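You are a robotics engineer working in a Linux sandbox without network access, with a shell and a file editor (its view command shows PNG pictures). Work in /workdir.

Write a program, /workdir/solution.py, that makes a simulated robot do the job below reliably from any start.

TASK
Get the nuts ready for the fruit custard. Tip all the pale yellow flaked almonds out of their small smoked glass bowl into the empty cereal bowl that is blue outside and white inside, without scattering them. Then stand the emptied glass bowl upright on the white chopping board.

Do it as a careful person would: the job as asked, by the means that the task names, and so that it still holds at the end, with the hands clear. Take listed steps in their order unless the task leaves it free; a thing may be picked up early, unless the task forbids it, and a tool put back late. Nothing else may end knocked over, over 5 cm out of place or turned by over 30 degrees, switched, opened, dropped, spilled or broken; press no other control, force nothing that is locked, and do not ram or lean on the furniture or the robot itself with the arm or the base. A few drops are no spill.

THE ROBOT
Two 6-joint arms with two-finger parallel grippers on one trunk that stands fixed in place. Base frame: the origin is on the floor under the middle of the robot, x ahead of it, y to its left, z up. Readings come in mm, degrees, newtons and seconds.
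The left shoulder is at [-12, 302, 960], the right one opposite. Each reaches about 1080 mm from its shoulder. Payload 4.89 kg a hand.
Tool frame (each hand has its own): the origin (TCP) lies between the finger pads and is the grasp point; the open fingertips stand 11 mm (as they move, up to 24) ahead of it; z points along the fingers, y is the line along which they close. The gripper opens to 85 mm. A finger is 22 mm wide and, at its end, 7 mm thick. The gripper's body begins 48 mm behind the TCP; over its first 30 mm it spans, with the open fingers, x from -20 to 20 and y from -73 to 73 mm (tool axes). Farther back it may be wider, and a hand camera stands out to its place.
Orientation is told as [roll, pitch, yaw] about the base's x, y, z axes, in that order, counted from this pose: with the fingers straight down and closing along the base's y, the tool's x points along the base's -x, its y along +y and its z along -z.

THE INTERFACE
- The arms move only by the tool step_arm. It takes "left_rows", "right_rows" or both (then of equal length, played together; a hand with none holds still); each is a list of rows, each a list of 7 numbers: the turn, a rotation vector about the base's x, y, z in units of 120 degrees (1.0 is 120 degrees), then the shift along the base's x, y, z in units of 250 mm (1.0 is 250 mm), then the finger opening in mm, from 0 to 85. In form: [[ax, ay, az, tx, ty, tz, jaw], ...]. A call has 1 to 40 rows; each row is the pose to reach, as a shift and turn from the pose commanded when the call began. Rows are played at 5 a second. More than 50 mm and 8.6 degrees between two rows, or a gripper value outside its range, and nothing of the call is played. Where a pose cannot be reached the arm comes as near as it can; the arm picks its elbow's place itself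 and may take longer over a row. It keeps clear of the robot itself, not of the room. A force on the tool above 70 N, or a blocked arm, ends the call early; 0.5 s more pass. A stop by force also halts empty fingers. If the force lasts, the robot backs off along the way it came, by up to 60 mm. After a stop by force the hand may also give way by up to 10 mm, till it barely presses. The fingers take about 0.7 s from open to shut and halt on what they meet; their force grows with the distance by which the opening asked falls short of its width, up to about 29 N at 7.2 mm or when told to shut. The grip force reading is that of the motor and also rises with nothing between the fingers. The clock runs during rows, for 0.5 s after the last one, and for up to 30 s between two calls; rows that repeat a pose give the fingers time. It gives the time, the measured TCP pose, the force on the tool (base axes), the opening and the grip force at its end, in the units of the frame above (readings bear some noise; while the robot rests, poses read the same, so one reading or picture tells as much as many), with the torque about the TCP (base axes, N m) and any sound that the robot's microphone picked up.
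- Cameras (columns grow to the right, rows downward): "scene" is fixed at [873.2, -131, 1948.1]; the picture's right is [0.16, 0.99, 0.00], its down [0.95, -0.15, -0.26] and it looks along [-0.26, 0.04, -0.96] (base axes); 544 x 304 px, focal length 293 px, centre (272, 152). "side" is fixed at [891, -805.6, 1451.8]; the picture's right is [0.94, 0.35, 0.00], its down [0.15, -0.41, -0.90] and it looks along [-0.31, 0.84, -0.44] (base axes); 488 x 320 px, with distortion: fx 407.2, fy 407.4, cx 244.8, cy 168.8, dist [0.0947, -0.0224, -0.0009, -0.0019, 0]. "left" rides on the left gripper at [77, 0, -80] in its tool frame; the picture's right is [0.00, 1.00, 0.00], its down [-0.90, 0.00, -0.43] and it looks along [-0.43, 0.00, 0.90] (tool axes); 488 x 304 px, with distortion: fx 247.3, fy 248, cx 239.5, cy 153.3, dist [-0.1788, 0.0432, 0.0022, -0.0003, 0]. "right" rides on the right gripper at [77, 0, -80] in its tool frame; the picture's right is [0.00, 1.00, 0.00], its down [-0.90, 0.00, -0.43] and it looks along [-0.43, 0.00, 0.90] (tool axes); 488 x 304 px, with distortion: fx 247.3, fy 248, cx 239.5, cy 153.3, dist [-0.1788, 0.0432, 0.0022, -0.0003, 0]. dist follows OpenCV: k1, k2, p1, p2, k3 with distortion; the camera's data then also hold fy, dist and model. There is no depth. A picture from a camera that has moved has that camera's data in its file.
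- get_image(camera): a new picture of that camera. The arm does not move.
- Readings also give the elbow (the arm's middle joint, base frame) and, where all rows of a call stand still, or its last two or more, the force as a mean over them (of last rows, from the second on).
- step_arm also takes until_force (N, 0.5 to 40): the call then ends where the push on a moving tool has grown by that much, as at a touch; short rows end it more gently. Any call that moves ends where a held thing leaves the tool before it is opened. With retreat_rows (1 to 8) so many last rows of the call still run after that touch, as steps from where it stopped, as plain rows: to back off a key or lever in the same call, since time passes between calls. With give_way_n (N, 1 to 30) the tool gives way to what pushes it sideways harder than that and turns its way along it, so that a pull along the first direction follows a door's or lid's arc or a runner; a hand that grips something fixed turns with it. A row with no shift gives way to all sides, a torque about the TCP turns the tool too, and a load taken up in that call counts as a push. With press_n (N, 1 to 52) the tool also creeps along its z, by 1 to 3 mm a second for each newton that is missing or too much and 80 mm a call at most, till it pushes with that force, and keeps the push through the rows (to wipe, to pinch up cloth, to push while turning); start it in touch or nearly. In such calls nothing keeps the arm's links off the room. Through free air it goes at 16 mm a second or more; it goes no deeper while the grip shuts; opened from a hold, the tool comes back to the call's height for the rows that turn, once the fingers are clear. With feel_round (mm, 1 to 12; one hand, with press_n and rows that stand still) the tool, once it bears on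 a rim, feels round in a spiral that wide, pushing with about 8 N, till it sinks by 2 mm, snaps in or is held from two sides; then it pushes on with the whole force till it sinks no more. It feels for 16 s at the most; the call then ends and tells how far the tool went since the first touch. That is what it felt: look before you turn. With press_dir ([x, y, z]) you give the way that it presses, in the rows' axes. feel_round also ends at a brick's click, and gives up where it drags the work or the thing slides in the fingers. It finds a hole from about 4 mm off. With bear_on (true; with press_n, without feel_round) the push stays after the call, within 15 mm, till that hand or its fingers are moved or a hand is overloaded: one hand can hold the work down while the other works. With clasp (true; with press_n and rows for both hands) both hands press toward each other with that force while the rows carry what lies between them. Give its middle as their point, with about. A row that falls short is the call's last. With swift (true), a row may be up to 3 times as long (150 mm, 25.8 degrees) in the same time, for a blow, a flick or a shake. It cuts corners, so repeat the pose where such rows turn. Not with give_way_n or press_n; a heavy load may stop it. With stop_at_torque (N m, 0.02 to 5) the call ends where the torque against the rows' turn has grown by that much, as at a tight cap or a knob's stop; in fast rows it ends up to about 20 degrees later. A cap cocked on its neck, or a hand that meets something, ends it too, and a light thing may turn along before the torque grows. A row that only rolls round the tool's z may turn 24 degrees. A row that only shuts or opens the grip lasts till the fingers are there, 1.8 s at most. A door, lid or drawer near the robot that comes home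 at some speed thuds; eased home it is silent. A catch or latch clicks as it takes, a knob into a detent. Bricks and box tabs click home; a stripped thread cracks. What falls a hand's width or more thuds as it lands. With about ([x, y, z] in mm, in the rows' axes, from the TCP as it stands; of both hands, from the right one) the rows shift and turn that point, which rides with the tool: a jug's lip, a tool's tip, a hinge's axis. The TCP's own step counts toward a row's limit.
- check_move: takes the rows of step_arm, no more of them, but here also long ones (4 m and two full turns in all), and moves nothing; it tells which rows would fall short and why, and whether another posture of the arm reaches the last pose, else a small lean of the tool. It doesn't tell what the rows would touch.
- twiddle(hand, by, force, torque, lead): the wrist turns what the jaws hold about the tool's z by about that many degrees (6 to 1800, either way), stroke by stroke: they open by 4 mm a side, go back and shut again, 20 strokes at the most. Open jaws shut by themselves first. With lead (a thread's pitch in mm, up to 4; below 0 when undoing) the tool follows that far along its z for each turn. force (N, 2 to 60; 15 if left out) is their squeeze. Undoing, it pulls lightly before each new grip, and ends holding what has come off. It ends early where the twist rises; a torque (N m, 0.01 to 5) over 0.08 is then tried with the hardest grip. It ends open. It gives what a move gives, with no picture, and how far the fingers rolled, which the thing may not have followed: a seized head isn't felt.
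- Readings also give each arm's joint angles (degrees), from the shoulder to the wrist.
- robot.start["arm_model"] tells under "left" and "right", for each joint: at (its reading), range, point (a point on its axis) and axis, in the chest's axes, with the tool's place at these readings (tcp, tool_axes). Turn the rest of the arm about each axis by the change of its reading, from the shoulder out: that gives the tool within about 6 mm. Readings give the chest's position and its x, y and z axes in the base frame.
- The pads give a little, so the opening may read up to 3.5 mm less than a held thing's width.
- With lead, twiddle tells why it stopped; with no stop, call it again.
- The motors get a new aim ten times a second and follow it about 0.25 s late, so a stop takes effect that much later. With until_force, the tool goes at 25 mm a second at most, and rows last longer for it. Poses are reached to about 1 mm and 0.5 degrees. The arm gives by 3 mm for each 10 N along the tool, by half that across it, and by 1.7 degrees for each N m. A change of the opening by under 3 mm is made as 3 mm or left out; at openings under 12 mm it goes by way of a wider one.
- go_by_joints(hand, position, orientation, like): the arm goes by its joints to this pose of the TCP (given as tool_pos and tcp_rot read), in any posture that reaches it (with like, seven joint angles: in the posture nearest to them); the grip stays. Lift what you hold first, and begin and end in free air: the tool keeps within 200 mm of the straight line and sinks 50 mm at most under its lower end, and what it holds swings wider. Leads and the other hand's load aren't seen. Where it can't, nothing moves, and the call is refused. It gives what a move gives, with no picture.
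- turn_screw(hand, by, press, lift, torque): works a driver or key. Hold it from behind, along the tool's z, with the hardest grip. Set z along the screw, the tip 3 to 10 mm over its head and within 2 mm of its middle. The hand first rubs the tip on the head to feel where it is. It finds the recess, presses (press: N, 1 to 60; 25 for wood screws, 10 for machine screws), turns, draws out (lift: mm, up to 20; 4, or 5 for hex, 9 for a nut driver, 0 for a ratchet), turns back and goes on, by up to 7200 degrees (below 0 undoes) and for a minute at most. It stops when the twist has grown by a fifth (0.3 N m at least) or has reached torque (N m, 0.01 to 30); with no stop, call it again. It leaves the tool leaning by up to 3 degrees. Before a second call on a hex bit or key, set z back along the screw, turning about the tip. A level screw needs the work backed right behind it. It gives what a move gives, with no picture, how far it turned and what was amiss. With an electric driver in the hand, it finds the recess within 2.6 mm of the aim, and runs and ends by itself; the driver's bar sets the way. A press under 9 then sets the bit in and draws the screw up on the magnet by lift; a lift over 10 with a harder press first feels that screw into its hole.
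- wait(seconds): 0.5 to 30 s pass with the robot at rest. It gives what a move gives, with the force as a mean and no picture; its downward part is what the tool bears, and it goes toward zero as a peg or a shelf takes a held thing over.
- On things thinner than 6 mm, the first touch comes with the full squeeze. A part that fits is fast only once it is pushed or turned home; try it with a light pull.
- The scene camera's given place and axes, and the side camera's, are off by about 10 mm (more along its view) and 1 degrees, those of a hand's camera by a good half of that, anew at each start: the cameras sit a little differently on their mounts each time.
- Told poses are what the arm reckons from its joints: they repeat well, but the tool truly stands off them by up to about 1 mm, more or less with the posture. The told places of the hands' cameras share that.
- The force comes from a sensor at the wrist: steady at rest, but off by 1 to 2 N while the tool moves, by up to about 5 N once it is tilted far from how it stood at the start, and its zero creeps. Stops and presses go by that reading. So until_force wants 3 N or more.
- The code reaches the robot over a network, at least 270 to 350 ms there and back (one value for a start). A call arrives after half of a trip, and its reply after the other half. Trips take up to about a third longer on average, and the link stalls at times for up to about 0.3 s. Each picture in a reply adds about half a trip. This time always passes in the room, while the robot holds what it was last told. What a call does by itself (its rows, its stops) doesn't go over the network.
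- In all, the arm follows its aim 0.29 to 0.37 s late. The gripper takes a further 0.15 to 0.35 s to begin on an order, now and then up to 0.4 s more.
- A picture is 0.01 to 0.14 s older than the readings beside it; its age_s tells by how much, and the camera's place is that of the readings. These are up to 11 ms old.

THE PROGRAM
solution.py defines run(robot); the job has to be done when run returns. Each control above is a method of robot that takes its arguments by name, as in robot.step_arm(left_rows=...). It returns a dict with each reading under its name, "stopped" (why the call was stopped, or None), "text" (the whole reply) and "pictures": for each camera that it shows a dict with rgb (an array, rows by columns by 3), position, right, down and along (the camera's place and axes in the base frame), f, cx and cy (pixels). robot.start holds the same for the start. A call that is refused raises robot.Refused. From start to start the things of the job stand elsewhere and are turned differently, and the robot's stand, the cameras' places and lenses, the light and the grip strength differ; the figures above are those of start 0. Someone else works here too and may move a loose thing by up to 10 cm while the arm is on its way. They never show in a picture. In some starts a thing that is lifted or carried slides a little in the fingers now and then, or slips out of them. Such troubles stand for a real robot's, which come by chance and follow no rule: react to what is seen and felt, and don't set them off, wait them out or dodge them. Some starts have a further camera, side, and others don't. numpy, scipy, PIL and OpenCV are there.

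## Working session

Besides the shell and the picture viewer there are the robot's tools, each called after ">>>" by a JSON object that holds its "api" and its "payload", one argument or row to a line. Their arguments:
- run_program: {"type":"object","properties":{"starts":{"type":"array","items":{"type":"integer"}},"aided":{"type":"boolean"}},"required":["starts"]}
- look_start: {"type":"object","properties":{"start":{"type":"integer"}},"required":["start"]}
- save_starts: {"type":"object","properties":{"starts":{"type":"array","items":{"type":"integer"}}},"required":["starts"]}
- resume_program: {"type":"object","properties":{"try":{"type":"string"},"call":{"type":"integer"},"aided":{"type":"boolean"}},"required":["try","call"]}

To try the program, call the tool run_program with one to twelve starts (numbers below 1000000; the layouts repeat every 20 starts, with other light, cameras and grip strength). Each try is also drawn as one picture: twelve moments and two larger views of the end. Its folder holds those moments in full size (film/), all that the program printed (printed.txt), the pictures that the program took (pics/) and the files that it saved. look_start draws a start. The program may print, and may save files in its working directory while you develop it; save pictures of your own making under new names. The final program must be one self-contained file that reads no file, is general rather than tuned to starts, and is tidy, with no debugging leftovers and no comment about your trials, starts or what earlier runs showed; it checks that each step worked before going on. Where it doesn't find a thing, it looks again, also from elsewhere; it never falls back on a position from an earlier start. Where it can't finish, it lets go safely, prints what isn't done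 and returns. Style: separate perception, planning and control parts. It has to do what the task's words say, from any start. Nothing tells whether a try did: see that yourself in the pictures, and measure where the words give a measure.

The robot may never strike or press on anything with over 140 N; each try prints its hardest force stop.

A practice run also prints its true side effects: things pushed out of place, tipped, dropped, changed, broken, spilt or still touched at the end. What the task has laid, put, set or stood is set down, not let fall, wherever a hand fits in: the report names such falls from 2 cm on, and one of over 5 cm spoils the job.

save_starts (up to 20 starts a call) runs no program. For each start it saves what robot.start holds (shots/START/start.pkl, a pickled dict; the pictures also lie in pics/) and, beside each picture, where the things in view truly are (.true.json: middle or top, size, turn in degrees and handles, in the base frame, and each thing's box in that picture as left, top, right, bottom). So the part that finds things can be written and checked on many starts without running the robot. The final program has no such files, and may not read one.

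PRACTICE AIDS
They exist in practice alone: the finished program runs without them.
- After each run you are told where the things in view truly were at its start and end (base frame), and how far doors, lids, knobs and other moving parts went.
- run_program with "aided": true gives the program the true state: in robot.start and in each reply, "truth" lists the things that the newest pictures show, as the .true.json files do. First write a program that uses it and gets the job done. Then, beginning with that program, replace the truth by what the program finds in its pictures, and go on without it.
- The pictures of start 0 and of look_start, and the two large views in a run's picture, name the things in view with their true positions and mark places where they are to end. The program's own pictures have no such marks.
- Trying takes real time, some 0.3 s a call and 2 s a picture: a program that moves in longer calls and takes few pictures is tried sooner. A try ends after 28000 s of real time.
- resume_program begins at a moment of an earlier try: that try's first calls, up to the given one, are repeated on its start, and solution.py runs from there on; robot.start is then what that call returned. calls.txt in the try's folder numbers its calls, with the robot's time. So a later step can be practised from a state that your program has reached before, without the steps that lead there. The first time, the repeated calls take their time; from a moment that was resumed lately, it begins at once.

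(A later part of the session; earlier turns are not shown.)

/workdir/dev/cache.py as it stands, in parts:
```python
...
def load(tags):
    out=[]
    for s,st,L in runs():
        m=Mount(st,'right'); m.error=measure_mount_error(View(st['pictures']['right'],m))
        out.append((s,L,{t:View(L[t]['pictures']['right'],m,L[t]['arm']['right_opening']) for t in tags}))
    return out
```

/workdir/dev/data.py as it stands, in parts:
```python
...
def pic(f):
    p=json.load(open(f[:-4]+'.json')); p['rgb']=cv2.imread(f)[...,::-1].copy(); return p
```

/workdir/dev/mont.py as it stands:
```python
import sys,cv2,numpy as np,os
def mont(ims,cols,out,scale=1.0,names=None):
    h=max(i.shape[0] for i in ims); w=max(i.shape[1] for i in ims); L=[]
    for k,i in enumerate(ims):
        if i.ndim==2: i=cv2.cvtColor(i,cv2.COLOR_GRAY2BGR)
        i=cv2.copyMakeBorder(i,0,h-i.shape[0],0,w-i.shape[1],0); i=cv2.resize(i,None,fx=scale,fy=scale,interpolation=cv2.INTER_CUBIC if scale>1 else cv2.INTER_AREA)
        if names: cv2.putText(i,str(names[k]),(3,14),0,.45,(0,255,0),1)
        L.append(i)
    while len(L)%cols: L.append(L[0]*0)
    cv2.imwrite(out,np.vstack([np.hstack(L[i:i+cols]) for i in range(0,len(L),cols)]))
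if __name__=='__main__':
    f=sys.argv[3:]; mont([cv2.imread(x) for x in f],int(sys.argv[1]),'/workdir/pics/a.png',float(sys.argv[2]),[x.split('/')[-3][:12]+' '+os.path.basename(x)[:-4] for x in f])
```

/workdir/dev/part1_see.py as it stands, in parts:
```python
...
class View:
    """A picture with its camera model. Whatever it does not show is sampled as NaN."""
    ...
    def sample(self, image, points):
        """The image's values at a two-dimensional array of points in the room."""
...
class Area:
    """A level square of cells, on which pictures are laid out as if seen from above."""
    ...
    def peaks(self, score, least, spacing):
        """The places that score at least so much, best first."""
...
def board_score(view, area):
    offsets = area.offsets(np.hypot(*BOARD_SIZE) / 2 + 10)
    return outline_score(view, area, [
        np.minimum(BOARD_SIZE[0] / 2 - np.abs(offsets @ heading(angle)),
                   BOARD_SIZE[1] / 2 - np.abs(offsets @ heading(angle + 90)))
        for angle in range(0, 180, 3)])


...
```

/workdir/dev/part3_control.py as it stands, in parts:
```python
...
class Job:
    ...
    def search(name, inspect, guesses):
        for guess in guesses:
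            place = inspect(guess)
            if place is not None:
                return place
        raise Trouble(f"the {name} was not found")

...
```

```bash
cd /workdir && cat dev/part2_plan.py dev/part3_control.py; cat dev/trace.py; cat dev/build.sh
```

```text
# ---------------------------------------------------------------------------------- planning

# A pose of the glass bowl has its origin in the middle of the rim, z out of the opening, and x
# from the pinched wall to the pouring lip. GRIP is the tool in that frame: the fingers lean as
# the wall does and stop short of the almonds, with the camera to the right.
GRIP = Pose(np.array([-52.0, 0.0, -3.0]),
            turn(LEFT, -GLASS_WALL_LEAN) @ turn(UP, 90) @ FINGERS_DOWN)
FAR_STANDOFF, NEAR_STANDOFF = 130.0, 45.0
CARRY_HEIGHT = CEREAL_HEIGHT + GLASS_HEIGHT + 25   # of the glass bowl's rim over the worktop
SET_DOWN_GAP = 30.0
CHECK_TILT = 25.0                                  # the camera then sees most of the cereal bowl
FULL_TILT = 124.0                                  # no almond stays behind
WATCH_POINT = np.array([430.0, 470.0, 1250.0])     # for the left hand, out of the right arm's way


def standing(rim, azimuth):
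    return Pose(rim, turn(UP, azimuth))


def pouring(cereal_rim, azimuth, tilt):
    """The glass bowl tipped over the cereal bowl, always clear of that bowl's rim.

    The lip sinks as the tilt grows, and draws back, since the almonds slide out forwards.
    """
    axes = turn(UP, azimuth) @ turn(LEFT, tilt)
    lip = (cereal_rim + heading(azimuth) * np.interp(tilt, (0, 60, 120), (10, -10, -25))
           + UP * np.interp(tilt, (0, 30, 70, 120), (76, 57, 16, 11)))
    return Pose(lip - axes[:, 0] * GLASS_RADIUS, axes)


def tipping(cereal_rim, azimuth, first, last, step):
    count = int(np.ceil(abs(last - first) / step))
    return [pouring(cereal_rim, azimuth, tilt) for tilt in np.linspace(first, last, count + 1)]


def tool_at(glass, back=0.0):
    """The tool at its grip on the glass bowl, or drawn back from there along the fingers."""
    tool = compose(glass, GRIP)
    return shifted(tool, -back * tool.axes[:, 2])


def glass_at(tool, slide=0.0):
    return compose(shifted(tool, slide * tool.axes[:, 2]), inverse(GRIP))


def looking_at(target, azimuth, distance, aside=0.0):
    """The tool, turned as for the grip, where its camera has the target in full view."""
    axes = turn(UP, azimuth) @ GRIP.axes
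    return Pose(target - axes @ [-distance / 3, aside, distance], axes)


def watching(target):
    """The left hand at its waiting place, with its camera turned to the target."""
    way = target - WATCH_POINT
    lean = np.degrees(np.arctan2(apart(target, WATCH_POINT), -way[2])) - 22
    return Pose(WATCH_POINT, turn(UP, azimuth_of(way)) @ turn(LEFT, -lean) @ FINGERS_DOWN)


def in_steps(start, path, stride, swing):
    """The path cut into even steps of at most stride mm and swing degrees."""
    steps = []
    for goal in path:
        shift = goal.point - start.point
        spin = Rotation.from_matrix(goal.axes @ start.axes.T).as_rotvec()
        size = max(np.linalg.norm(shift) / stride, np.degrees(np.linalg.norm(spin)) / swing)
        for share in np.linspace(0, 1, int(np.ceil(size - 1e-3)) + 1)[1:]:
            steps.append(Pose(start.point + share * shift,
                              Rotation.from_rotvec(share * spin).as_matrix() @ start.axes))
        start = goal
    return steps


class Chain:
    """An arm's joints, to tell beforehand which paths it can follow in one posture."""

    def __init__(self, start, hand):
        model = start["arm_model"][hand]
        chest, origin = np.array(start["chest axes"]), np.array(start["chest position"])
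        self.real = np.any(model["axis"], axis=1)
        self.rest = np.array(model["at"])[self.real]
        self.limits = np.array(model["range"])[self.real]
        self.pivots = np.array(model["point"])[self.real] @ chest + origin
        self.axes = np.array(model["axis"])[self.real] @ chest
        self.tool = Pose(model["tcp"] @ chest + origin, (model["tool_axes"] @ chest).T)

    def bearing(self, point):
        return azimuth_of(point - self.pivots[0])

    def _place(self, angles):
        """The tool's pose at these joint angles, with each joint's pivot and axis."""
        link, pivots, axes = Pose(np.zeros(3), np.eye(3)), [], []
        for pivot, axis, angle in zip(self.pivots, self.axes, angles - self.rest):
            pivots.append(link.point + link.axes @ pivot)
            axes.append(link.axes @ axis)
            rotation = turn(axis, angle)
            link = compose(link, Pose(pivot - rotation @ pivot, rotation))
        return compose(link, self.tool), np.array(pivots), np.array(axes)

    def _solve(self, goal, angles):
        """Nearby joint angles for the goal, well off the limits and a straight wrist, or None."""
        for _ in range(20):
            tool, pivots, axes = self._place(angles)
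            spin = Rotation.from_matrix(goal.axes @ tool.axes.T).as_rotvec()
            error = np.concatenate([goal.point - tool.point, 200 * spin])
            if np.linalg.norm(error) < 1:
                inside = np.all((angles > self.limits[:, 0] + 3) & (angles < self.limits[:, 1] - 3))
                return angles if inside and abs(axes[3] @ axes[5]) < 0.95 else None
            jacobian = np.hstack([np.cross(axes, tool.point - pivots), 200 * axes])
            step = np.degrees(np.linalg.solve(jacobian @ jacobian.T + 10 * np.eye(6), jacobian @ error))
            angles = angles + step * min(1, 20 / np.abs(step).max())
        return None

    def can_follow(self, readings, path):
        angles = np.array(readings)[self.real]
        for goal in in_steps(self._place(angles)[0], path, 100, 20):
            angles = self._solve(goal, angles)
            if angles is None:
                return False
        return True


# ----------------------------------------------------------------------------------- control

ASTRIDE_OPENING = 24.0            # lets the fingers pass down either side of the wall
WALL_OPENINGS = (2.0, 9.0)        # what the jaws read with the wall between them
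LONGEST_SLIDE = 18.0              # beyond it too little of the wall is held to tip the bowl
TOUCH_FORCE = 4.5
FEW_ALMONDS = 0.006               # as a share of the glass bowl's face: about one flake
ATTEMPTS = 5


class Arm:
    """Moves one arm along paths of tool poses and takes pictures with its camera."""

    def __init__(self, robot, hand):
        self.robot, self.hand = robot, hand
        self.reading = robot.start
        self.aim = self.pose
        self.jaw = FULL_OPENING
        self.chain = Chain(robot.start, hand)
        self.mount = Mount(robot.start, hand)

    @property
    def pose(self):
        return tool_pose(self.reading, self.hand)

    @property
    def opening(self):
        return self.reading[self.hand + "_opening"]

    def view(self, picture):
        if not self.mount.error.any() and self.opening > FULL_OPENING - 2:
            self.mount.error = measure_mount_error(View(picture, self.mount))
        return View(picture, self.mount, self.opening)

    def look(self):
        return self.view(self.robot.get_image(camera=self.hand)["pictures"][self.hand])

    def choose_azimuth(self, place, offsets, path_for):
        """The first of the azimuths, counted from the place's bearing, whose path can be followed."""
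        joints = self.reading[self.hand + "_joint angles"]
        azimuths = self.chain.bearing(place) + np.array(offsets)
        return next((a for a in azimuths if self.chain.can_follow(joints, path_for(a))), None)

    def play(self, path, stride=40, swing=7, rest=1, **options):
        """Play the path. Returns why the arm stopped short of its end, or None."""
        steps = in_steps(self.aim, path, stride, swing) + [path[-1]] * rest
        for first in range(0, len(steps), 40):
            batch = steps[first:first + 40]
            rows = [self._row(pose) for pose in batch]
            self.reading = self.robot.step_arm(**{self.hand + "_rows": rows}, **options)
            self.aim = batch[-1]
            if self.reading["stopped"] or np.linalg.norm(self.pose.point - self.aim.point) > 12:
                self.aim = self.pose
                return self.reading["stopped"] or "the pose is out of reach"
        return None

    def _row(self, pose):
        spin = Rotation.from_matrix(pose.axes @ self.aim.axes.T).as_rotvec()
        shift = pose.point - self.aim.point
        return np.concatenate([np.degrees(spin) / 120, shift / 250, [self.jaw]]).tolist()

    def move(self, *path, **pace):
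        stopped = self.play(path, **pace)
        if stopped:
            raise Trouble(f"the {self.hand} arm stopped: {stopped}")

    def feel(self, goal):
        """Go slowly towards the goal. Returns whether something was touched on the way."""
        return self.play([goal], stride=5, until_force=TOUCH_FORCE) is not None

    def set_jaw(self, opening):
        self.jaw = opening
        self.play([self.aim], rest=4)


class Job:
    """The steps of the job, and what is known of its things."""

    def __init__(self, robot):
        self.robot = robot
        self.left, self.right = Arm(robot, "left"), Arm(robot, "right")
        pictures = robot.start["pictures"]
        self.fixed_cameras = [name for name in pictures if name not in ("left", "right")]
        self.overviews = [View(pictures[name]) for name in self.fixed_cameras]
        self.overviews += [arm.view(pictures[arm.hand]) for arm in (self.left, self.right)]
        self.worktop, self.worktop_measured = USUAL_WORKTOP, False
        self.glass = self.cereal = self.board = None     # middles of the rims and of the board's top
        self.watched = None                              # what the left camera is turned to
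        self.last_stand = None                           # the glass bowl's pose when it was taken
        self.slide = self.slide_at_grip = 0.0
        self.holding = self.tipped = self.emptied = self.on_board = self.almonds_arrived = False

    def do(self):
        self.find_board()
        self.find_cereal_bowl()
        for _ in range(ATTEMPTS):
            try:
                self.pick_up()
                if not self.emptied:
                    self.pour()
                self.stand_on_board()
            except Setback as setback:
                print(f"Trying again: {setback}.")
                self.draw_back()
            if self.emptied and self.on_board:
                break
        self.check_cereal_bowl()

    def undone(self):
        return [step for step, done in (
            ("the glass bowl is not emptied", self.emptied),
            ("the almonds were not seen in the cereal bowl", self.almonds_arrived),
            ("the glass bowl does not stand on the board", self.on_board)) if not done]

    # Finding the things.

    def level(self, place, height):
        return at_height(place, self.worktop + height)

    def guesses(self, last, score, height):
        """Where a thing was last, then what the overviews suggest, then what new ones suggest."""
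        if last is not None:
            yield self.level(last, height)
        yield from likely_places(score, self.overviews, self.worktop + height)
        self.overviews = list(self.look_round())
        yield from likely_places(score, self.overviews, self.worktop + height)

    def look_round(self):
        middle = self.level(WORKSPACE_MIDDLE, 0)
        for shift in ((0, 150, 0), (200, -100, 0), (0, -350, 0)):
            view = self.look_down_on(middle + shift, 400, aside=-100)
            if view is not None:
                yield view
        yield self.left.look()
        for name in self.fixed_cameras:
            yield View(self.robot.get_image(camera=name)["pictures"][name])

    def look_down_on(self, target, distance, aside):
        """A picture of the target from the right hand, or None if the hand cannot get there."""
        def path_for(azimuth):
            goal = looking_at(target, azimuth, distance, aside)
            height = max(goal.point[2], self.right.aim.point[2])
            return [Pose(at_height(self.right.aim.point, height), self.right.aim.axes),
                    Pose(at_height(goal.point, height), goal.axes), goal]

        azimuth = self.right.choose_azimuth(target, (0, -20, 20), path_for)
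        if azimuth is None:
            return None
        self.right.move(*path_for(azimuth))
        return self.right.look()

    @staticmethod
    def search(name, inspect, guesses):
        for guess in guesses:
            place = inspect(guess)
            if place is not None:
                return place
        raise Trouble(f"the {name} was not found")

    def find_board(self):
        def inspect(guess):
            if self.watched is None or apart(guess, self.watched) > 100:
                self.left.move(watching(guess))
                self.watched = guess
            return find_board(self.left.look(), guess)

        self.board = self.search("chopping board", inspect,
                                 self.guesses(self.board, board_score, BOARD_HEIGHT))

    def find_cereal_bowl(self):
        def inspect(guess):
            view = self.look_down_on(guess, 250, aside=70)
            return view and find_cereal_bowl(view, guess)

        self.cereal = self.search("cereal bowl", inspect,
                                  self.guesses(self.cereal, cereal_score, CEREAL_HEIGHT))

    def find_glass_bowl(self):
        def inspect_rim(guess):
            view = self.look_down_on(guess, FAR_STANDOFF + 20, aside=-40)
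            return view and find_glass_bowl(view, guess)

        def inspect_heap(guess):
            view = self.look_down_on(guess, 340, aside=-100)
            heap = view and find_heap(view, guess)
            return None if heap is None else inspect_rim(self.level(heap, GLASS_HEIGHT))

        if self.tipped:
            self.glass = self.search("glass bowl", inspect_rim,
                                     [self.glass, *(self.glass + 90 * ring(4))])
        else:
            self.glass = self.search("bowl of almonds", inspect_heap,
                                     self.guesses(self.glass, heap_score, HEAP_HEIGHT))
        if not self.worktop_measured:
            self.worktop, self.worktop_measured = self.glass[2] - GLASS_HEIGHT, True

    # Taking, carrying and leaving the glass bowl.

    def close_in(self):
        """Bring the fingers just over the wall, following the bowl till it is seen to stay put."""
        self.right.jaw = ASTRIDE_OPENING
        standoff = NEAR_STANDOFF
        for _ in range(6):
            azimuth = self.right.choose_azimuth(self.glass, (-5, 10, -20, 25), lambda a: [
                tool_at(standing(self.glass, a), back) for back in (standoff, 0)])
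            if azimuth is None:
                raise Trouble("the glass bowl is out of reach")
            if standoff > NEAR_STANDOFF:
                self.draw_back()
            self.right.move(tool_at(standing(self.glass, azimuth), standoff), stride=30)
            rim = find_glass_bowl(self.right.look(), self.glass)
            if rim is None:
                raise Setback("the glass bowl is no longer where it stood")
            shift, self.glass = apart(rim, self.glass), rim
            if standoff == NEAR_STANDOFF and shift < 6:
                return standing(rim, azimuth)
            standoff = NEAR_STANDOFF if shift < 25 else FAR_STANDOFF
        raise Setback("the glass bowl does not stay put")

    def pick_up(self):
        self.find_glass_bowl()
        self.last_stand = self.close_in()
        self.right.move(tool_at(self.last_stand, NEAR_STANDOFF - 8))
        if self.right.feel(tool_at(self.last_stand)):
            raise Setback("the fingers met something on the way down")
        self.right.set_jaw(0)
        self.slide = 0.0
        self.slide_at_grip = measure_slide(self.right.look(), glass_at(self.right.pose))
        if self.slide_at_grip is None or not self.wall_is_held():
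            raise Setback("the fingers did not close on the wall")
        self.holding, self.on_board = True, False
        self.carry([shifted(self.last_stand, UP * 15)], stride=8, rest=0)
        self.carry([self.raised(self.last_stand)], stride=20, rest=0)

    def raised(self, glass):
        return Pose(self.level(glass.point, CARRY_HEIGHT), glass.axes)

    def held_glass(self):
        return glass_at(self.right.pose, self.slide)

    def wall_is_held(self):
        return WALL_OPENINGS[0] < self.right.opening < WALL_OPENINGS[1]

    def check_grip(self):
        if not self.wall_is_held():
            self.holding = False
            self.glass = self.level(self.held_glass().point, GLASS_HEIGHT)
            raise Setback("the glass bowl slipped out of the fingers")

    def carry(self, path, stride=30, swing=6, rest=1):
        """Take the held bowl along a path of its own poses."""
        stopped = self.right.play([tool_at(glass, self.slide) for glass in path], stride, swing, rest)
        self.check_grip()
        if stopped:
            raise Trouble(f"the right arm stopped: {stopped}")

    def look_at_hold(self):
        """A picture from the holding hand, which also tells how far the bowl has slid."""
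        view = self.right.look()
        slide = measure_slide(view, glass_at(view.tool))
        if slide is not None:
            self.slide = max(slide - self.slide_at_grip, 0.0)
        return view

    def set_down(self, glass):
        """Lower the held bowl from just over this pose till it stands, let go and draw back."""
        for _ in range(2):
            touched = self.right.feel(tool_at(shifted(glass, -UP * 20), self.slide))
            self.check_grip()
            if touched and self.held_glass().point[2] < glass.point[2] + 8:
                break
        if not touched:
            raise Trouble("nothing bears the glass bowl where it is to stand")
        self.glass = at_height(self.held_glass().point, glass.point[2])
        self.right.set_jaw(ASTRIDE_OPENING + 6)
        self.holding = False
        self.draw_back()

    def put_back(self):
        """Stand the held bowl where it was taken, a little to the side that the hand found free."""
        glass = shifted(self.last_stand, -10 * self.last_stand.axes[:, 0])
        held = self.held_glass()
        upright = self.raised(standing(held.point, azimuth_of(held.axes[:, 1]) - 90))
        self.carry([upright, self.raised(glass), shifted(glass, UP * SET_DOWN_GAP)])
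        self.set_down(glass)

    def draw_back(self):
        """Open the fingers and lift them clear, first along their own line."""
        if self.right.jaw < ASTRIDE_OPENING:
            self.right.set_jaw(ASTRIDE_OPENING)
        tool = self.right.aim
        clear = shifted(tool, -NEAR_STANDOFF * tool.axes[:, 2])
        height = max(clear.point[2], self.worktop + GLASS_HEIGHT + FAR_STANDOFF)
        self.right.move(clear, Pose(at_height(clear.point, height), tool.axes), stride=20)

    # The two steps of the job.

    def tip_part_way(self):
        """Tip the glass bowl part way over the cereal bowl. Returns the azimuth, once sure of the aim."""
        for _ in range(4):
            rim = self.level(self.cereal, CEREAL_HEIGHT)
            azimuth = self.right.choose_azimuth(rim, (-80, -70, -90, -60, -100, -50), lambda a: [
                tool_at(glass) for glass in tipping(rim, a, 0, FULL_TILT, 20)])
            if azimuth is None:
                raise Trouble("the arm cannot tip the glass bowl over the cereal bowl")
            self.carry(tipping(rim, azimuth, 0, CHECK_TILT, 5))
            seen = confirm_cereal_bowl(self.look_at_hold(), rim)
            if seen is not None and self.slide < LONGEST_SLIDE:
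                self.cereal = seen
                return azimuth
            self.carry(tipping(rim, azimuth, CHECK_TILT, 0, 5), rest=0)
            if self.slide >= LONGEST_SLIDE:
                self.put_back()
                raise Setback("the glass bowl has slid too far in the fingers")
            self.find_cereal_bowl()
        raise Trouble("the cereal bowl does not stay put")

    def pour(self):
        azimuth = self.tip_part_way()

        def tilts(first, last, step):
            return tipping(self.cereal, azimuth, first, last, step)

        self.tipped = True
        self.carry(tilts(CHECK_TILT, 65, 4) + tilts(65, FULL_TILT, 2.15), rest=2)
        for _ in range(3):
            self.emptied = almonds_in_glass(self.look_at_hold(), self.held_glass()) < FEW_ALMONDS
            if self.emptied:
                break
            self.carry(2 * (tilts(FULL_TILT, 100, 6) + tilts(100, FULL_TILT, 6)), swing=8, rest=2)
        self.carry(tilts(FULL_TILT, 0, 7.5), stride=45, swing=8, rest=0)

    def stand_on_board(self):
        for _ in range(4):
            rim = self.level(self.board, BOARD_HEIGHT + GLASS_HEIGHT)
            azimuth = self.right.choose_azimuth(rim, (-30, -15, 0, -45, 15), lambda a: [
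                tool_at(self.raised(standing(rim, a))), tool_at(standing(rim, a))])
            if azimuth is None:
                raise Trouble("the chopping board is out of reach")
            glass = standing(rim, azimuth)
            self.carry([self.raised(self.held_glass()), self.raised(glass),
                        shifted(glass, UP * SET_DOWN_GAP)], stride=35)
            self.look_at_hold()
            self.find_board()
            if apart(self.board, rim) < 25 and apart(self.held_glass().point, rim) < 25:
                break
        else:
            raise Trouble("the chopping board does not stay put")
        self.set_down(glass)
        view = self.right.look()
        rim = find_glass_bowl(view, self.glass)
        if rim is None:
            raise Setback("the glass bowl was not seen standing upright")
        self.glass = rim
        self.find_board()
        self.on_board = apart(rim, self.board) < 60
        self.emptied = almonds_in_glass(view, standing(rim, 0)) < FEW_ALMONDS

    def check_cereal_bowl(self):
        self.find_cereal_bowl()
        self.almonds_arrived = almonds_in_cereal_bowl(self.right.look(), self.cereal) > 0.3

    def give_up(self):
        """Leave the glass bowl standing, if it is still held, and take the hand away."""
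        try:
            if self.holding:
                self.put_back()
            else:
                self.draw_back()
        except (Trouble, self.robot.Refused) as trouble:
            print(f"Could not clear the hand: {trouble}.")


def run(robot):
    job = Job(robot)
    try:
        job.do()
    except (Trouble, robot.Refused) as trouble:
        print(f"Stopped: {trouble}.")
        job.give_up()
    undone = job.undone()
    print("Not done: " + "; ".join(undone) + "." if undone else
          "Done: the almonds are in the cereal bowl and the glass bowl stands on the board.")


# ---- dev tracing
import time as _time
def _log(*a): print(*a,file=open('log.txt','a'))
def _f(x):
    if isinstance(x,Pose): return 'P'+_f(x.point)
    if isinstance(x,np.ndarray): return str(np.round(x,1))
    if isinstance(x,float): return '%.3f'%x
    if isinstance(x,(list,tuple)): return '['+' '.join(_f(y) for y in x)+']'
    return str(x)[:100]
def _wrap(f):
    def g(*a,**k):
        t=_time.process_time(); r=f(*a,**k); _log('   ',f.__name__,_f(r),'cpu %.1f'%(_time.process_time()-t)); return r
    return g
for _n in 'find_heap find_board find_cereal_bowl confirm_cereal_bowl find_glass_bowl measure_slide almonds_in_glass almonds_in_cereal_bowl measure_mount_error'.split(): globals()[_n]=_wrap(globals()[_n])
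_cf=circle_fits
def circle_fits(*a):
    r=_cf(*a); _log('      fits',*('%.2f'%q for p,q in r)); return r
_bs=board_score
def board_score(v,a):
    r=_bs(v,a); i=np.unravel_index(r.argmax(),r.shape); d=np.linalg.norm(a.points-a.points[i],axis=2); _log('      board %.2f/%.2f'%(r.max(),r[d>40].max())); return r
Arm.choose_azimuth=_wrap(Arm.choose_azimuth)
_play=Arm.play
def play(s,*a,**k):
    r=_play(s,*a,**k); R=s.reading; h=s.hand
    _log(h,'t',R['t'],R[h+'_tool_pos'],'open',R[h+'_opening'],'F',R[h+'_ft_force'],'q',np.round(R[h+'_joint angles']).astype(int).tolist(),(r or '')[:150]); return r
Arm.play=play
_cc=confirm_cereal_bowl
def confirm_cereal_bowl(v,e):
    _log('      confirm %.2f'%maximise(lambda x:cereal_rim_score(v,x),e,(8,8,3),(2,2,3))[1]); return _cc(v,e)
#!/bin/bash
cd /workdir; cat dev/part0_head.py > solution.py; echo >> solution.py; cat dev/part1_see.py dev/part2_plan.py dev/part3_control.py >> solution.py
for x in "$@"; do cat dev/$x.py >> solution.py; done
python3 -c "import ast;ast.parse(open('/workdir/solution.py').read())" && wc -l solution.py
```

```bash
cd /workdir && ls runs | tail -15 && python3 dev/sum.py 011 && cat dev/sum.py dev/slides.sh dev/ends.py && ls runs/011_start46 && cat runs/011_start46/log.txt && cat runs/011_start46/calls.txt | cut -c1-200
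```

```text
007_start22
007_start23
007_start30
010_start40
010_start43
011_start40
011_start41
011_start42
011_start44
011_start45
011_start46
011_start47
011_start48
011_start49
011_start50
011_start40 B0.90/0.50 C0.67/0.17 G0.45/0.08z952.1 G0.46/0.12z951.4 s0.62 s3.87 c0.46 s3.75 a0.000 s6.00 B0.79/0.45 touch964.0 a0.000 G0.61/0.08z964.5 B0.86/0.44 a0.000 C0.60/0.15 A1.000
011_start41 B0.90/0.46 C0.82/0.31 G0.54/0.11z951.8 G0.46/0.10z951.4 s1.87 s-0.2 c0.43 s5.37 a0.000 s9.50 B0.78/0.46 touch967.1 a0.000 G0.68/0.05z964.1 B0.83/0.42 a0.000 C0.68/0.43 A1.000
011_start42 B0.87/0.42 C0.78/0.23 G0.45/0.08z949.9 G0.43/0.09z949.9 s-3.2 s7.50 c0.38 s13.0 a0.000 s18.6 B0.72/0.40 touch976.9 a0.000 G0.63/0.04z962.2 B0.81/0.41 a0.000 C0.68/0.20 A1.000
011_start44 B0.92/0.45 C0.81/0.49 G0.47/0.07z951.4 G0.40/0.10z949.5 s-0.3 s-1.7 c0.38 s-1.7 a0.000 s0.25 B0.76/0.40 touch958.1 a0.000 G0.66/0.06z963. B0.87/0.40 a0.000 C0.62/0.40 A0.986
011_start45 B0.81/0.61 C0.81/0.52 G0.41/0.08z952.1 G0.41/0.11z950.2 s-4.0 s4.25 c0.37 s3.12 a0.000 s16.3 B0.58/0.58 touch974.1 a0.000 G0.55/0.05z964.1 B0.73/0.67 a0.000 C0.71/0.41 A1.000
011_start46 B0.93/0.46 C0.77/0.41 G0.42/0.09z951.4 G0.45/0.10z951. s2.25 s9.12 c0.42 s17.6 a0.000 s31.7 B0.84/0.40 touch983.0 a0.000 G0.58/0.07z962.6 B0.89/0.41 a0.000 C0.65/0.47 A1.000
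011_start47 B0.94/0.44 C0.78/0.44 G0.43/0.09z951.8 G0.42/0.09z951. s0.00 s-0.8 c0.48 s-1.0 a0.000 s1.50 B0.86/0.41 touch959.3 a0.000 G0.63/0.04z964.1 B0.89/0.38 a0.000 C0.69/0.42 A0.986
011_start48 B0.89/0.50 C0.82/0.43 G0.51/0.08z952.9 G0.43/0.09z952.1 s2.62 s1.50 c0.47 s2.62 a0.000 s2.62 B0.68/0.57 touch961.3 a0.000 G0.67/0.06z964.5 B0.82/0.57 a0.000 C0.68/0.52 A0.972
011_start49 B0.91/0.52 C0.76/0.48 G0.47/0.08z949.9 G0.39/0.09z950.6 s0.50 s7.87 c0.36 s7.62 a0.000 s8.37 B0.82/0.45 touch959.9 a0.000 G0.69/0.07z962.6 B0.87/0.50 a0.000 C0.59/0.17 A0.889
011_start50 B0.87/0.42 C0.87/0.57 G0.50/0.09z950.6 G0.45/0.09z951. s1.00 s0.12 c0.35 s-0.1 a0.000 s1.12 B0.60/0.41 touch959.5 a0.000 G0.68/0.05z963. B0.80/0.42 a0.000 C0.71/0.39 A0.986
import sys,glob,re
for d in sorted(sum((glob.glob('/workdir/runs/'+p+'*') for p in sys.argv[1:]),[]),key=lambda d:(d.split('/')[-1][:3],int(d.split('start')[-1]))):
    try: L=open(d+'/log.txt').read().split('\n')
    except Exception: print(d,'nolog'); continue
    o=[];prev=''
    for l in L:
        w=l.split()
        if not w: continue
        if w[0]=='find_cereal_bowl': o.append('C'+'/'.join(prev.split()[1:3]))
        elif w[0]=='confirm': o.append('c'+w[1])
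        elif w[0]=='fits': lastfit=w
        elif w[0]=='find_glass_bowl': o.append('G'+'/'.join(lastfit[1:3])+('z'+re.findall(r'[-\d.]+',l)[2] if 'None' not in l else 'None'))
        elif w[0]=='find_board': o.append('B'+prev.split()[1])
        elif w[0]=='measure_slide': o.append('s'+w[1][:4])
        elif w[0]=='almonds_in_glass' and float(w[1])<.2: o.append('a'+w[1])
        elif w[0]=='almonds_in_cereal_bowl': o.append('A'+w[1])
        elif w[0]=='right' and 'stopped' in l: o.append('touch'+re.findall(r'[-\d.]+',l)[3])
        prev=l
    print(d.split('/')[-1],*o)
for d in "$@"; do echo -n "$(basename $d) $(grep MOVED $d/log.txt | tr '\n' ' '): "; grep -E "shut|lifted|carry|over|t40|t80|t124|back|board|down" $d/log.txt | grep -v MOVED | sed -E 's/ +([a-z0-9]+) \[.*\] tilt ([0-9]+) in hand \[(.*)\] t [0-9.]+ Fz ([-0-9.]+) op ([-0-9.]+) ([0-9.]+).*/\1 \2 \3 \5/' | awk '{printf "%s:%s(%.0f,%.0f)%s ", $1,$2,$3,$5,$6}'; echo; done
import sys,glob,cv2; sys.path.insert(0,'/workdir/dev')
from mont import mont
ims=[];n=[]
for d in sorted(sum((glob.glob('/workdir/runs/'+p+'*') for p in sys.argv[1:]),[]),key=lambda d:int(d.split('start')[-1])):
    f=sorted(glob.glob(d+'/pics/*_right.png')); k=d.split('start')[-1]
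    a=cv2.imread(f[-1]); b=[x for x in f]
    ims+= [a[:, 110:440], cv2.imread(f[-3])[:, 60:390]]; n+=[k,k]
mont(ims,6,'/workdir/pics/a.png',0.95,n)
calls.txt
film
film.png
log.txt
pics
printed.txt
solution.py
    measure_mount_error [-2.8  0.4  3. ] cpu 0.1
    measure_mount_error [-7.3  5.1 -6. ] cpu 0.1
      board 0.92/0.43
      board 0.81/0.45
      board 0.95/0.46
      board 0.91/0.46
left t 8.4 [429.8, 470.1, 1250.6] open 85.2 F [-0.4, -0.6, 1.3] q [-42, -17, 0, 88, 62, 71, -117] 
      board 0.93/0.46
    find_board [520. 170. 912.] cpu 0.8
    choose_azimuth 36.240 cpu 0.0
right t 15.4 [534.6, -175.6, 1227.5] open 85.2 F [-1.3, -0.3, 0.2] q [9, -6, 0, 88, 98, 82, -116] 
      fits 0.77 0.41 0.19 0.31 0.15
    find_cereal_bowl [ 499.  -104.2  968. ] cpu 0.4
    choose_azimuth 24.645 cpu 0.0
right t 19.4 [714.8, -244.2, 1218.1] open 85.2 F [-0.9, -0.3, 0.4] q [1, 15, 0, 68, 98, 83, -113] 
    find_heap [833. -63. 922.] cpu 0.0
    choose_azimuth 24.798 cpu 0.0
right t 22.6 [779.3, -142.5, 1082.4] open 85.2 F [-1.1, 0.2, -0.1] q [10, 28, 0, 69, 114, 86, -104] 
      fits 0.42 0.09 0.08 0.07 0.07
    almonds_in_glass 0.729 cpu 0.0
    find_glass_bowl [840.  -60.  951.4] cpu 0.3
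    choose_azimuth 19.784 cpu 0.0
right t 25.4 [778.4, -82.0, 991.3] open 23.6 F [-0.9, -0.4, -0.1] q [15, 35, 0, 72, 124, 88, -95] 
      fits 0.45 0.10 0.13 0.09 0.06
    almonds_in_glass 0.773 cpu 0.0
    find_glass_bowl [839.  -59.2 951. ] cpu 0.2
right t 27.4 [779.5, -81.2, 982.9] open 23.6 F [-1.7, -0.3, 0.3] q [15, 35, 0, 73, 125, 88, -95] 
right t 30.2 [790.2, -77.4, 948.1] open 23.6 F [-1.3, 0.0, 0.0] q [15, 38, 0, 73, 128, 88, -94] 
right t 32.6 [790.1, -77.4, 948.3] open 4.3 F [-1.6, -0.4, 0.7] q [15, 38, 0, 73, 128, 89, -94] 
    measure_slide 2.250 cpu 0.0
right t 34.5 [790.0, -77.5, 963.1] open 4.3 F [-0.5, -0.2, -2.0] q [15, 38, 0, 72, 127, 88, -94] 
right t 36.2 [789.7, -77.2, 1041.8] open 4.3 F [-1.0, -0.3, -2.2] q [15, 35, 0, 65, 117, 89, -94] 
    choose_azimuth -44.260 cpu 0.0
right t 41.0 [430.9, -36.8, 1071.1] open 4.0 F [-0.2, 0.0, -2.5] q [28, 4, 0, 96, 98, 82, -18] 
    measure_slide 9.125 cpu 0.0
      confirm 0.42
    confirm_cereal_bowl [ 494.2 -102.5  968.4] cpu 0.0
right t 51.9 [521.7, -128.9, 1066.9] open 3.6 F [-2.7, -1.0, -6.8] q [0, 47, 0, 68, 2, 48, -106] 
    measure_slide 17.625 cpu 0.0
    almonds_in_glass 0.000 cpu 0.0
right t 57.2 [422.2, -32.1, 1056.4] open 3.6 F [-0.4, -0.1, -1.1] q [40, 5, 0, 99, 106, 107, -6] 
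    choose_azimuth 22.069 cpu 0.0
right t 61.4 [467.6, 148.9, 1005.0] open 4.0 F [-1.1, -0.2, -1.3] q [46, 23, 0, 88, 127, 97, -67] 
    measure_slide 31.750 cpu 0.0
      board 0.84/0.40
    find_board [520.  170.  912.4] cpu 0.6
right t 65.4 [465.3, 147.7, 983.0] open 3.6 F [-1.0, -0.1, 0.2] q [46, 24, 0, 91, 130, 97, -67] stopped in row 7 (right hand): the force on the tool changed by as much as was asked; the commanded pose now lies on the row's line, as far along as t
right t 67.5 [465.3, 147.7, 983.1] open 30.0 F [-0.9, -0.2, -0.3] q [46, 24, 0, 91, 130, 97, -67] 
right t 69.9 [453.0, 142.6, 1082.2] open 30.0 F [-1.3, -0.2, -0.7] q [46, 18, 0, 83, 117, 97, -67] 
      fits 0.58 0.07 0.04 0.04 0.03
    almonds_in_glass 0.000 cpu 0.0
    find_glass_bowl [522.1 169.2 962.6] cpu 0.3
      board 0.89/0.41
    find_board [520.  170.  912.4] cpu 0.6
    almonds_in_glass 0.000 cpu 0.0
    choose_azimuth 36.187 cpu 0.0
right t 75.8 [537.9, -173.2, 1227.9] open 30.0 F [-1.3, 0.2, -0.5] q [9, -5, 0, 88, 98, 82, -116] 
      fits 0.65 0.47 0.25 0.14 0.16
    find_cereal_bowl [ 499.2 -105.   968.4] cpu 0.3
    almonds_in_cereal_bowl 1.000 cpu 0.0
1 8.4 s step_arm
2 8.7 s get_image
3 15.4 s step_arm
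4 15.7 s get_image
5 19.4 s step_arm
6 19.7 s get_image
7 22.6 s step_arm
8 23.0 s get_image
9 25.4 s step_arm
10 25.8 s get_image
11 27.4 s step_arm
12 30.2 s step_arm
13 32.6 s step_arm
14 32.9 s get_image
15 34.5 s step_arm
16 36.2 s step_arm
17 41.0 s step_arm
18 41.4 s get_image
19 50.7 s step_arm
20 51.9 s step_arm
21 52.2 s get_image
22 57.2 s step_arm
23 61.4 s step_arm
24 61.9 s get_image
25 62.4 s get_image
26 65.4 s step_arm
27 67.5 s step_arm
28 69.9 s step_arm
29 70.4 s get_image
30 71.3 s get_image
31 75.8 s step_arm
32 76.2 s get_image
33 77.1 s get_image
```

```bash
cd /workdir && ls runs | tr '\n' ' '; echo; bash dev/slides.sh runs/00[4-7]_*; grep -E "shut|lifted|carry|over|t40|t80|t124|back|board|down" runs/007_start22/log.txt | cut -c1-200 | head -20
```

```text
002_start2 003_start2 004_start0 005_start0 006_start1 006_start10 006_start11 006_start12 006_start2 006_start3 006_start4 006_start5 006_start6 006_start7 006_start8 006_start9 007_start13 007_start14 007_start15 007_start16 007_start17 007_start18 007_start19 007_start20 007_start21 007_start22 007_start23 007_start30 010_start40 010_start43 011_start40 011_start41 011_start42 011_start44 011_start45 011_start46 011_start47 011_start48 011_start49 011_start50 
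004_start0 : 
005_start0 : 
006_start1 : shut:0(0,40)4.4 lifted:0(0,40)4.4 carry:0(0,39)4.4 over:0(-1,40)4.4 t40:40(-1,39)4.4 t80:80(-0,38)4.4 t124:124(-1,38)4.4 back:0(-2,39)4.4 board:0(0,40)4.4 down:1(-1,39)4.4 
006_start10 : shut:0(1,39)4.8 lifted:0(0,39)4.8 carry:0(-1,39)4.8 over:0(-1,40)4.8 t40:40(-0,39)4.8 t80:80(-1,38)4.8 t124:123(-1,38)4.8 back:0(-0,40)4.8 
006_start11 : shut:0(-1,39)4.8 lifted:0(-1,39)4.8 carry:0(-1,40)4.8 over:0(-1,39)4.8 t40:40(-1,40)4.8 t80:80(-1,42)4.0 t124:123(-0,40)4.0 back:3(-1,41)4.0 board:1(1,44)4.0 down:0(-0,43)4.0 
006_start12 : shut:0(0,40)4.4 lifted:0(0,40)4.4 carry:0(0,40)4.4 over:0(-1,39)4.4 t40:40(-0,39)4.4 t80:80(-1,38)4.4 t124:124(-1,38)4.4 back:0(-1,40)4.4 board:0(0,40)4.4 down:0(-0,42)4.4 
006_start2 : shut:0(-0,41)4.8 lifted:0(-0,40)4.8 carry:0(-0,40)4.8 over:1(-1,41)4.4 t40:40(-1,43)4.4 t80:80(-1,41)4.4 t124:123(-2,41)4.1 back:1(-0,53)3.6 board:1(-0,52)3.6 down:1(-1,51)3.6 
006_start3 : shut:0(-1,40)4.4 lifted:0(-1,40)4.4 carry:1(-1,49)3.9 over:1(-0,52)3.9 t40:40(0,52)3.9 t80:80(-0,51)3.9 t124:124(0,51)3.9 back:0(0,53)3.6 board:0(0,53)3.6 down:2(-0,56)3.6 
006_start4 : shut:0(0,40)4.5 lifted:0(-0,40)4.5 carry:0(-0,40)4.5 over:0(-1,39)4.5 t40:40(-0,41)4.5 t80:80(-0,40)4.5 t124:124(-0,40)4.5 back:1(-1,40)4.5 board:1(1,46)4.0 down:0(0,49)3.5 
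006_start5 : shut:0(-1,40)4.3 lifted:0(-1,39)4.3 carry:0(-1,39)4.3 over:0(-1,40)4.3 t40:40(-0,39)4.3 t80:80(-0,39)4.3 t124:124(-1,39)4.3 back:0(-1,40)4.3 board:0(-0,39)4.3 down:0(-1,39)4.3 
006_start6 : shut:0(-0,40)4.8 lifted:0(-0,40)4.8 carry:0(-1,39)4.8 over:0(-1,45)4.4 t40:40(-0,45)4.4 t80:80(-1,45)4.4 t124:123(-1,44)4.0 back:1(-0,45)4.0 board:1(0,45)4.0 down:1(0,45)4.0 
006_start7 : shut:0(-0,40)4.5 lifted:0(-1,39)4.5 carry:0(-1,39)4.5 over:0(-1,40)4.5 t40:40(-2,40)4.5 t80:80(-1,40)4.5 t124:124(-0,40)4.5 back:0(-1,39)4.5 board:0(-1,40)4.5 down:1(-1,39)4.5 
006_start8 : shut:0(-0,40)4.4 lifted:0(-0,39)4.4 carry:0(-1,40)4.4 over:0(-1,40)4.4 t40:40(-1,40)4.4 t80:80(-1,39)4.4 t124:124(-1,39)4.4 back:0(-0,40)4.4 board:0(-0,40)4.4 down:0(-0,39)4.4 
006_start9 : shut:1(-2,39)4.8 lifted:1(-3,45)4.5 carry:1(-2,44)4.5 over:1(-2,43)4.5 t40:40(-2,44)4.5 t80:80(-2,44)4.5 t124:124(-2,42)4.5 back:2(-1,47)4.0 board:1(-1,54)3.5 down:1(-1,53)3.5 
007_start13 : shut:0(-1,35)4.9 lifted:0(0,35)4.9 carry:0(-0,39)4.3 over:0(-1,40)4.3 t40:40(-1,39)4.3 t80:80(-1,40)4.3 t124:124(-1,39)4.3 back:1(-1,43)4.3 board:1(-0,43)4.3 down:0(0,42)4.3 
007_start14 : shut:0(-0,36)4.4 lifted:0(0,36)4.4 carry:0(-0,36)4.4 over:1(-0,35)4.4 t40:40(-0,35)4.4 t80:80(-0,35)4.4 t124:124(0,34)4.4 back:0(0,36)4.4 board:0(0,35)4.4 down:0(-1,35)4.4 
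007_start15 : shut:0(-1,36)4.4 lifted:0(-1,36)4.4 carry:0(-0,36)4.4 over:1(0,41)4.0 t40:41(-0,40)4.0 t80:80(0,39)4.0 t124:123(0,39)4.0 back:1(0,40)4.0 board:1(1,40)4.0 down:0(0,40)4.0 
007_start16 : shut:1(-1,35)4.8 lifted:1(-2,36)4.8 carry:1(-1,42)4.0 over:1(0,42)4.0 t40:41(0,45)4.0 t80:81(-1,51)3.6 t124:123(0,45)4.0 back:1(0,49)3.6 board:1(-1,49)3.6 down:0(-0,52)3.6 
007_start17 : shut:0(-1,35)4.5 lifted:0(-1,35)4.5 carry:0(-1,35)4.5 over:0(-0,35)4.5 t40:40(-1,36)4.5 t80:80(-1,36)4.5 t124:124(-1,35)4.5 back:0(-1,36)4.5 board:0(-1,35)4.5 down:0(-1,35)4.5 
007_start18 : shut:0(-0,36)4.8 lifted:0(-1,35)4.8 carry:0(-1,35)4.8 over:0(-1,36)4.8 t40:40(-1,36)4.8 t80:80(-0,36)4.8 t124:124(-1,35)4.8 back:0(-1,35)4.8 board:0(-1,35)4.8 down:0(-1,35)4.8 
007_start19 : shut:0(-1,35)4.8 lifted:0(-1,35)4.8 carry:0(-1,35)4.8 over:0(-0,35)4.8 t40:40(-1,35)4.8 t80:80(-0,35)4.8 t124:124(-1,35)4.8 back:0(-0,35)4.8 board:1(-1,35)4.8 down:0(-1,34)4.8 
007_start20 : shut:1(-1,35)4.8 lifted:1(-2,36)4.8 carry:1(-2,36)4.8 over:1(-1,36)4.8 t40:40(-1,36)4.8 t80:80(-0,37)4.8 t124:124(-1,37)4.8 back:0(0,37)4.8 board:1(-1,36)4.8 down:1(-1,36)4.8 
007_start21 : shut:0(-1,35)4.8 lifted:0(-1,35)4.8 carry:1(-0,38)4.4 over:1(-0,39)4.0 t40:41(-0,40)4.0 t80:81(0,39)4.0 t124:124(-0,39)4.0 back:1(0,40)4.0 board:1(1,46)4.0 down:0(1,50)3.6 
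007_start22 : shut:0(-1,35)4.4 lifted:0(-1,37)4.4 carry:0(-1,37)4.4 over:0(-1,37)4.4 t40:40(-1,38)4.4 t80:80(-1,38)4.4 t124:124(-0,38)4.4 back:1(-0,43)4.1 board:0(-0,47)4.1 down:1(0,47)4.1 
007_start23 : shut:0(-0,36)4.5 lifted:0(0,37)4.5 carry:1(-0,37)4.5 over:1(0,37)4.5 t40:40(-1,37)3.8 t80:80(-1,40)3.8 t124:124(-1,39)3.8 back:2(-1,41)3.8 board:2(-0,42)3.8 down:1(-0,41)3.8 
007_start30 : shut:0(-1,35)4.8 lifted:0(-1,36)4.8 carry:0(-1,36)4.8 over:0(-1,36)4.8 t40:40(-1,35)4.8 t80:80(-0,36)4.8 t124:124(-1,36)4.8 back:0(-1,35)4.8 board:0(-1,35)4.8 down:0(-1,35)4.8 
    shut [840.0, -108.0, 927.0] tilt 0 in hand [ -0.7 -43.9  35.1] t 21.9 Fz -0.2 op 4.4 25.6 
    lifted [840.0, -107.0, 970.0] tilt 0 in hand [ -1.4 -43.4  37.3] t 25.0 Fz -2.2 op 4.4 25.9 
    carry [630.0, -192.0, 1027.0] tilt 0 in hand [ -0.6 -44.1  37. ] t 28.7 Fz -2.1 op 4.4 25.8 
    over [437.0, -175.0, 1010.0] tilt 0 in hand [ -1.  -43.6  37.1] t 32.8 Fz -1.9 op 4.4 25.8 
    t40 [427.0, -159.0, 1026.0] tilt 40 in hand [ -0.8 -43.5  37.5] t 36.1 Fz -1.6 op 4.4 25.8 
    t80 [432.0, -167.0, 1030.0] tilt 80 in hand [ -0.9 -42.8  37.6] t 41.0 Fz -2.6 op 4.4 25.1 
    t124 [448.0, -196.0, 1038.0] tilt 124 in hand [ -0.1 -43.3  37.7] t 48.3 Fz -4.1 op 4.4 25.1 
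    back [436.0, -176.0, 1004.0] tilt 1 in hand [ -0.1 -42.6  43.2] t 54.0 Fz -1.2 op 4.1 24.2 
    board [502.0, 97.0, 1052.0] tilt 0 in hand [ -0.  -43.2  47.1] t 57.9 Fz -1.6 op 4.1 24.3 
    down [503.0, 97.0, 939.0] tilt 1 in hand [  0.  -43.8  47.3] t 62.8 Fz 0.3 op 4.1 24.8 stopped in row 5 (right hand): the force on the tool changed by as much as was asked; the grep: runs/004_start0/log.txt: No such file or directory
grep: runs/004_start0/log.txt: No such file or directory
grep: runs/005_start0/log.txt: No such file or directory
grep: runs/005_start0/log.txt: No such file or directory
```

```bash
cd /workdir && cat dev/data.py dev/lib.py dev/mont.py; python3 - <<'E'
import json,glob
f=sorted(glob.glob('/workdir/shots/0/pics/*scene.true.json'))[0]
d=json.load(open(f))
for t in (d if isinstance(d,list) else d.get('things',d)): print(str(t)[:220])
E
```

```text
import pickle,glob,os,numpy as np,sys
sys.path.insert(0,'/workdir/dev')
from base import pose,thing
def runs(pat='runs/00[67]_*'):
    out=[]
    for d in sorted(glob.glob('/workdir/'+pat),key=lambda d:int(d.split('start')[-1])):
        if not os.path.exists(d+'/log.pkl'): continue
        s=int(d.split('start')[-1]); L={}
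        for r in pickle.load(open(d+'/log.pkl','rb')): L[r['tag']]=r
        f=d+'/start.pkl' if os.path.exists(d+'/start.pkl') else f'/workdir/shots/{s}/start.pkl'
        out.append((s,pickle.load(open(f,'rb')),L))
    return out
import json
def shots():
    out=[]
    for d in sorted(glob.glob('/workdir/shots/*'),key=lambda d:int(d.split('/')[-1])):
        T={}
        for f in glob.glob(d+'/pics/*.true.json'):
            for t in json.load(open(f))['things']:
                if 'size' in t: T[t['name']]=np.array([*t.get('centre',t.get('top'))[:2],t['yaw']])
        out.append((int(d.split('/')[-1]),pickle.load(open(d+'/start.pkl','rb')),T))
    return out
np.set_printoptions(suppress=True,linewidth=220)
import cv2
def pic(f):
    p=json.load(open(f[:-4]+'.json')); p['rgb']=cv2.imread(f)[...,::-1].copy(); return p
import glob
exec(''.join(open(f).read() for f in sorted(glob.glob('/workdir/dev/part[0-9]_*.py'))))
import sys,cv2,numpy as np,os
def mont(ims,cols,out,scale=1.0,names=None):
    h=max(i.shape[0] for i in ims); w=max(i.shape[1] for i in ims); L=[]
    for k,i in enumerate(ims):
        if i.ndim==2: i=cv2.cvtColor(i,cv2.COLOR_GRAY2BGR)
        i=cv2.copyMakeBorder(i,0,h-i.shape[0],0,w-i.shape[1],0); i=cv2.resize(i,None,fx=scale,fy=scale,interpolation=cv2.INTER_CUBIC if scale>1 else cv2.INTER_AREA)
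        if names: cv2.putText(i,str(names[k]),(3,14),0,.45,(0,255,0),1)
        L.append(i)
    while len(L)%cols: L.append(L[0]*0)
    cv2.imwrite(out,np.vstack([np.hstack(L[i:i+cols]) for i in range(0,len(L),cols)]))
if __name__=='__main__':
    f=sys.argv[3:]; mont([cv2.imread(x) for x in f],int(sys.argv[1]),'/workdir/pics/a.png',float(sys.argv[2]),[x.split('/')[-3][:12]+' '+os.path.basename(x)[:-4] for x in f])
{'name': 'smoked glass bowl', 'centre': [939.0, -108.0, 926.0], 'size': [111.0, 109.0, 53.0], 'yaw': -90.0, 'tilt': 0, 'foot_top_z': [900.0, 953.0], 'box': [267, 235, 302, 272]}
{'name': 'cereal bowl', 'centre': [573.0, -250.0, 934.0], 'size': [150.0, 148.0, 68.0], 'yaw': 153.0, 'tilt': 0, 'foot_top_z': [900.0, 968.0], 'box': [205, 128, 249, 170]}
{'name': 'chopping board', 'top': [587.0, 99.0, 912.0], 'size': [240.0, 160.0], 'yaw': -79.0}
{'name': 'chopping board', 'centre': [587.0, 99.0, 906.0], 'size': [300.0, 200.0, 12.0], 'yaw': -79.0, 'tilt': 0, 'foot_top_z': [900.0, 912.0], 'box': [277, 106, 373, 182]}
```

```bash
cd /workdir && ls runs/011_start45/pics | tr '\n' ' ' && cat > dev/t18.py <<'E'
import sys; sys.path.insert(0,'/workdir/dev')
from data import *
exec(open('/workdir/dev/lib.py').read())
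from mont import mont
ims=[];names=[]
for s in (45,48,50):
    d=f'/workdir/runs/011_start{s}'
    L=open(d+'/log.txt').read()
    import re
    b=np.array([float(x) for x in re.findall(r'[-\d.]+',re.search(r'find_board (\[.*?\])',L).group(1))])
    fs=sorted(glob.glob(d+'/pics/*_left.png'))
    for f in fs[-3:]:
        p=pic(f); v=View(p); a=Area(b,320,4); sc=board_score(v,a)
        pk=[(np.round(q-b)[:2].tolist(),round(float(sc[np.unravel_index(np.linalg.norm(a.points-q,axis=2).argmin(),sc.shape)]),2)) for q in itertools.islice(a.peaks(sc,0.2,40),3)]
        print(s,os.path.basename(f),pk)
        li=v.sample(v.light,a.points); li=np.nan_to_num((li-np.nanpercentile(li,2))/(np.nanpercentile(li,98)-np.nanpercentile(li,2))).clip(0,1)
        ims.append((li[::-1,::-1]*255).astype(np.uint8)); names.append(s)
        ims.append((sc[::-1,::-1].clip(0,1)*255).astype(np.uint8)); names.append('')
mont(ims,6,'/workdir/pics/a.png',1.6,names)
E
python3 dev/t18.py
```

```text
000_left.json 000_left.png 000_right.json 000_right.png 000_scene.json 000_scene.png 000_side.json 000_side.png 003_left.json 003_left.png 006_right.json 006_right.png 008_right.json 008_right.png 011_right.json 011_right.png 013_right.json 013_right.png 019_right.json 019_right.png 024_right.json 024_right.png 028_right.json 028_right.png 032_right.json 032_right.png 034_left.json 034_left.png 039_right.json 039_right.png 040_left.json 040_left.png 043_right.json 043_right.png 044_right.json 044_right.png 45 003_left.png [([0.0, 4.0], 0.81), ([-200.0, -176.0], 0.55), ([-196.0, -248.0], 0.48)]
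45 034_left.png [([0.0, 4.0], 0.6), ([-200.0, -176.0], 0.52), ([-196.0, -248.0], 0.45)]
45 040_left.png [([0.0, 4.0], 0.76), ([-200.0, -176.0], 0.61), ([-200.0, -252.0], 0.52)]
48 003_left.png [([0.0, 4.0], 0.86), ([4.0, -36.0], 0.46), ([-200.0, -216.0], 0.43)]
48 033_left.png [([0.0, 4.0], 0.65), ([-200.0, -216.0], 0.51), ([-200.0, -176.0], 0.45)]
48 040_left.png [([0.0, 4.0], 0.8), ([-200.0, -216.0], 0.51), ([-200.0, -176.0], 0.46)]
50 003_left.png [([4.0, 4.0], 0.81), ([-200.0, 164.0], 0.44), ([44.0, -4.0], 0.37)]
50 034_left.png [([4.0, 4.0], 0.55), ([-200.0, 164.0], 0.44), ([-200.0, 120.0], 0.35)]
50 040_left.png [([4.0, 4.0], 0.75), ([-200.0, 164.0], 0.44), ([-200.0, 120.0], 0.35)]
```

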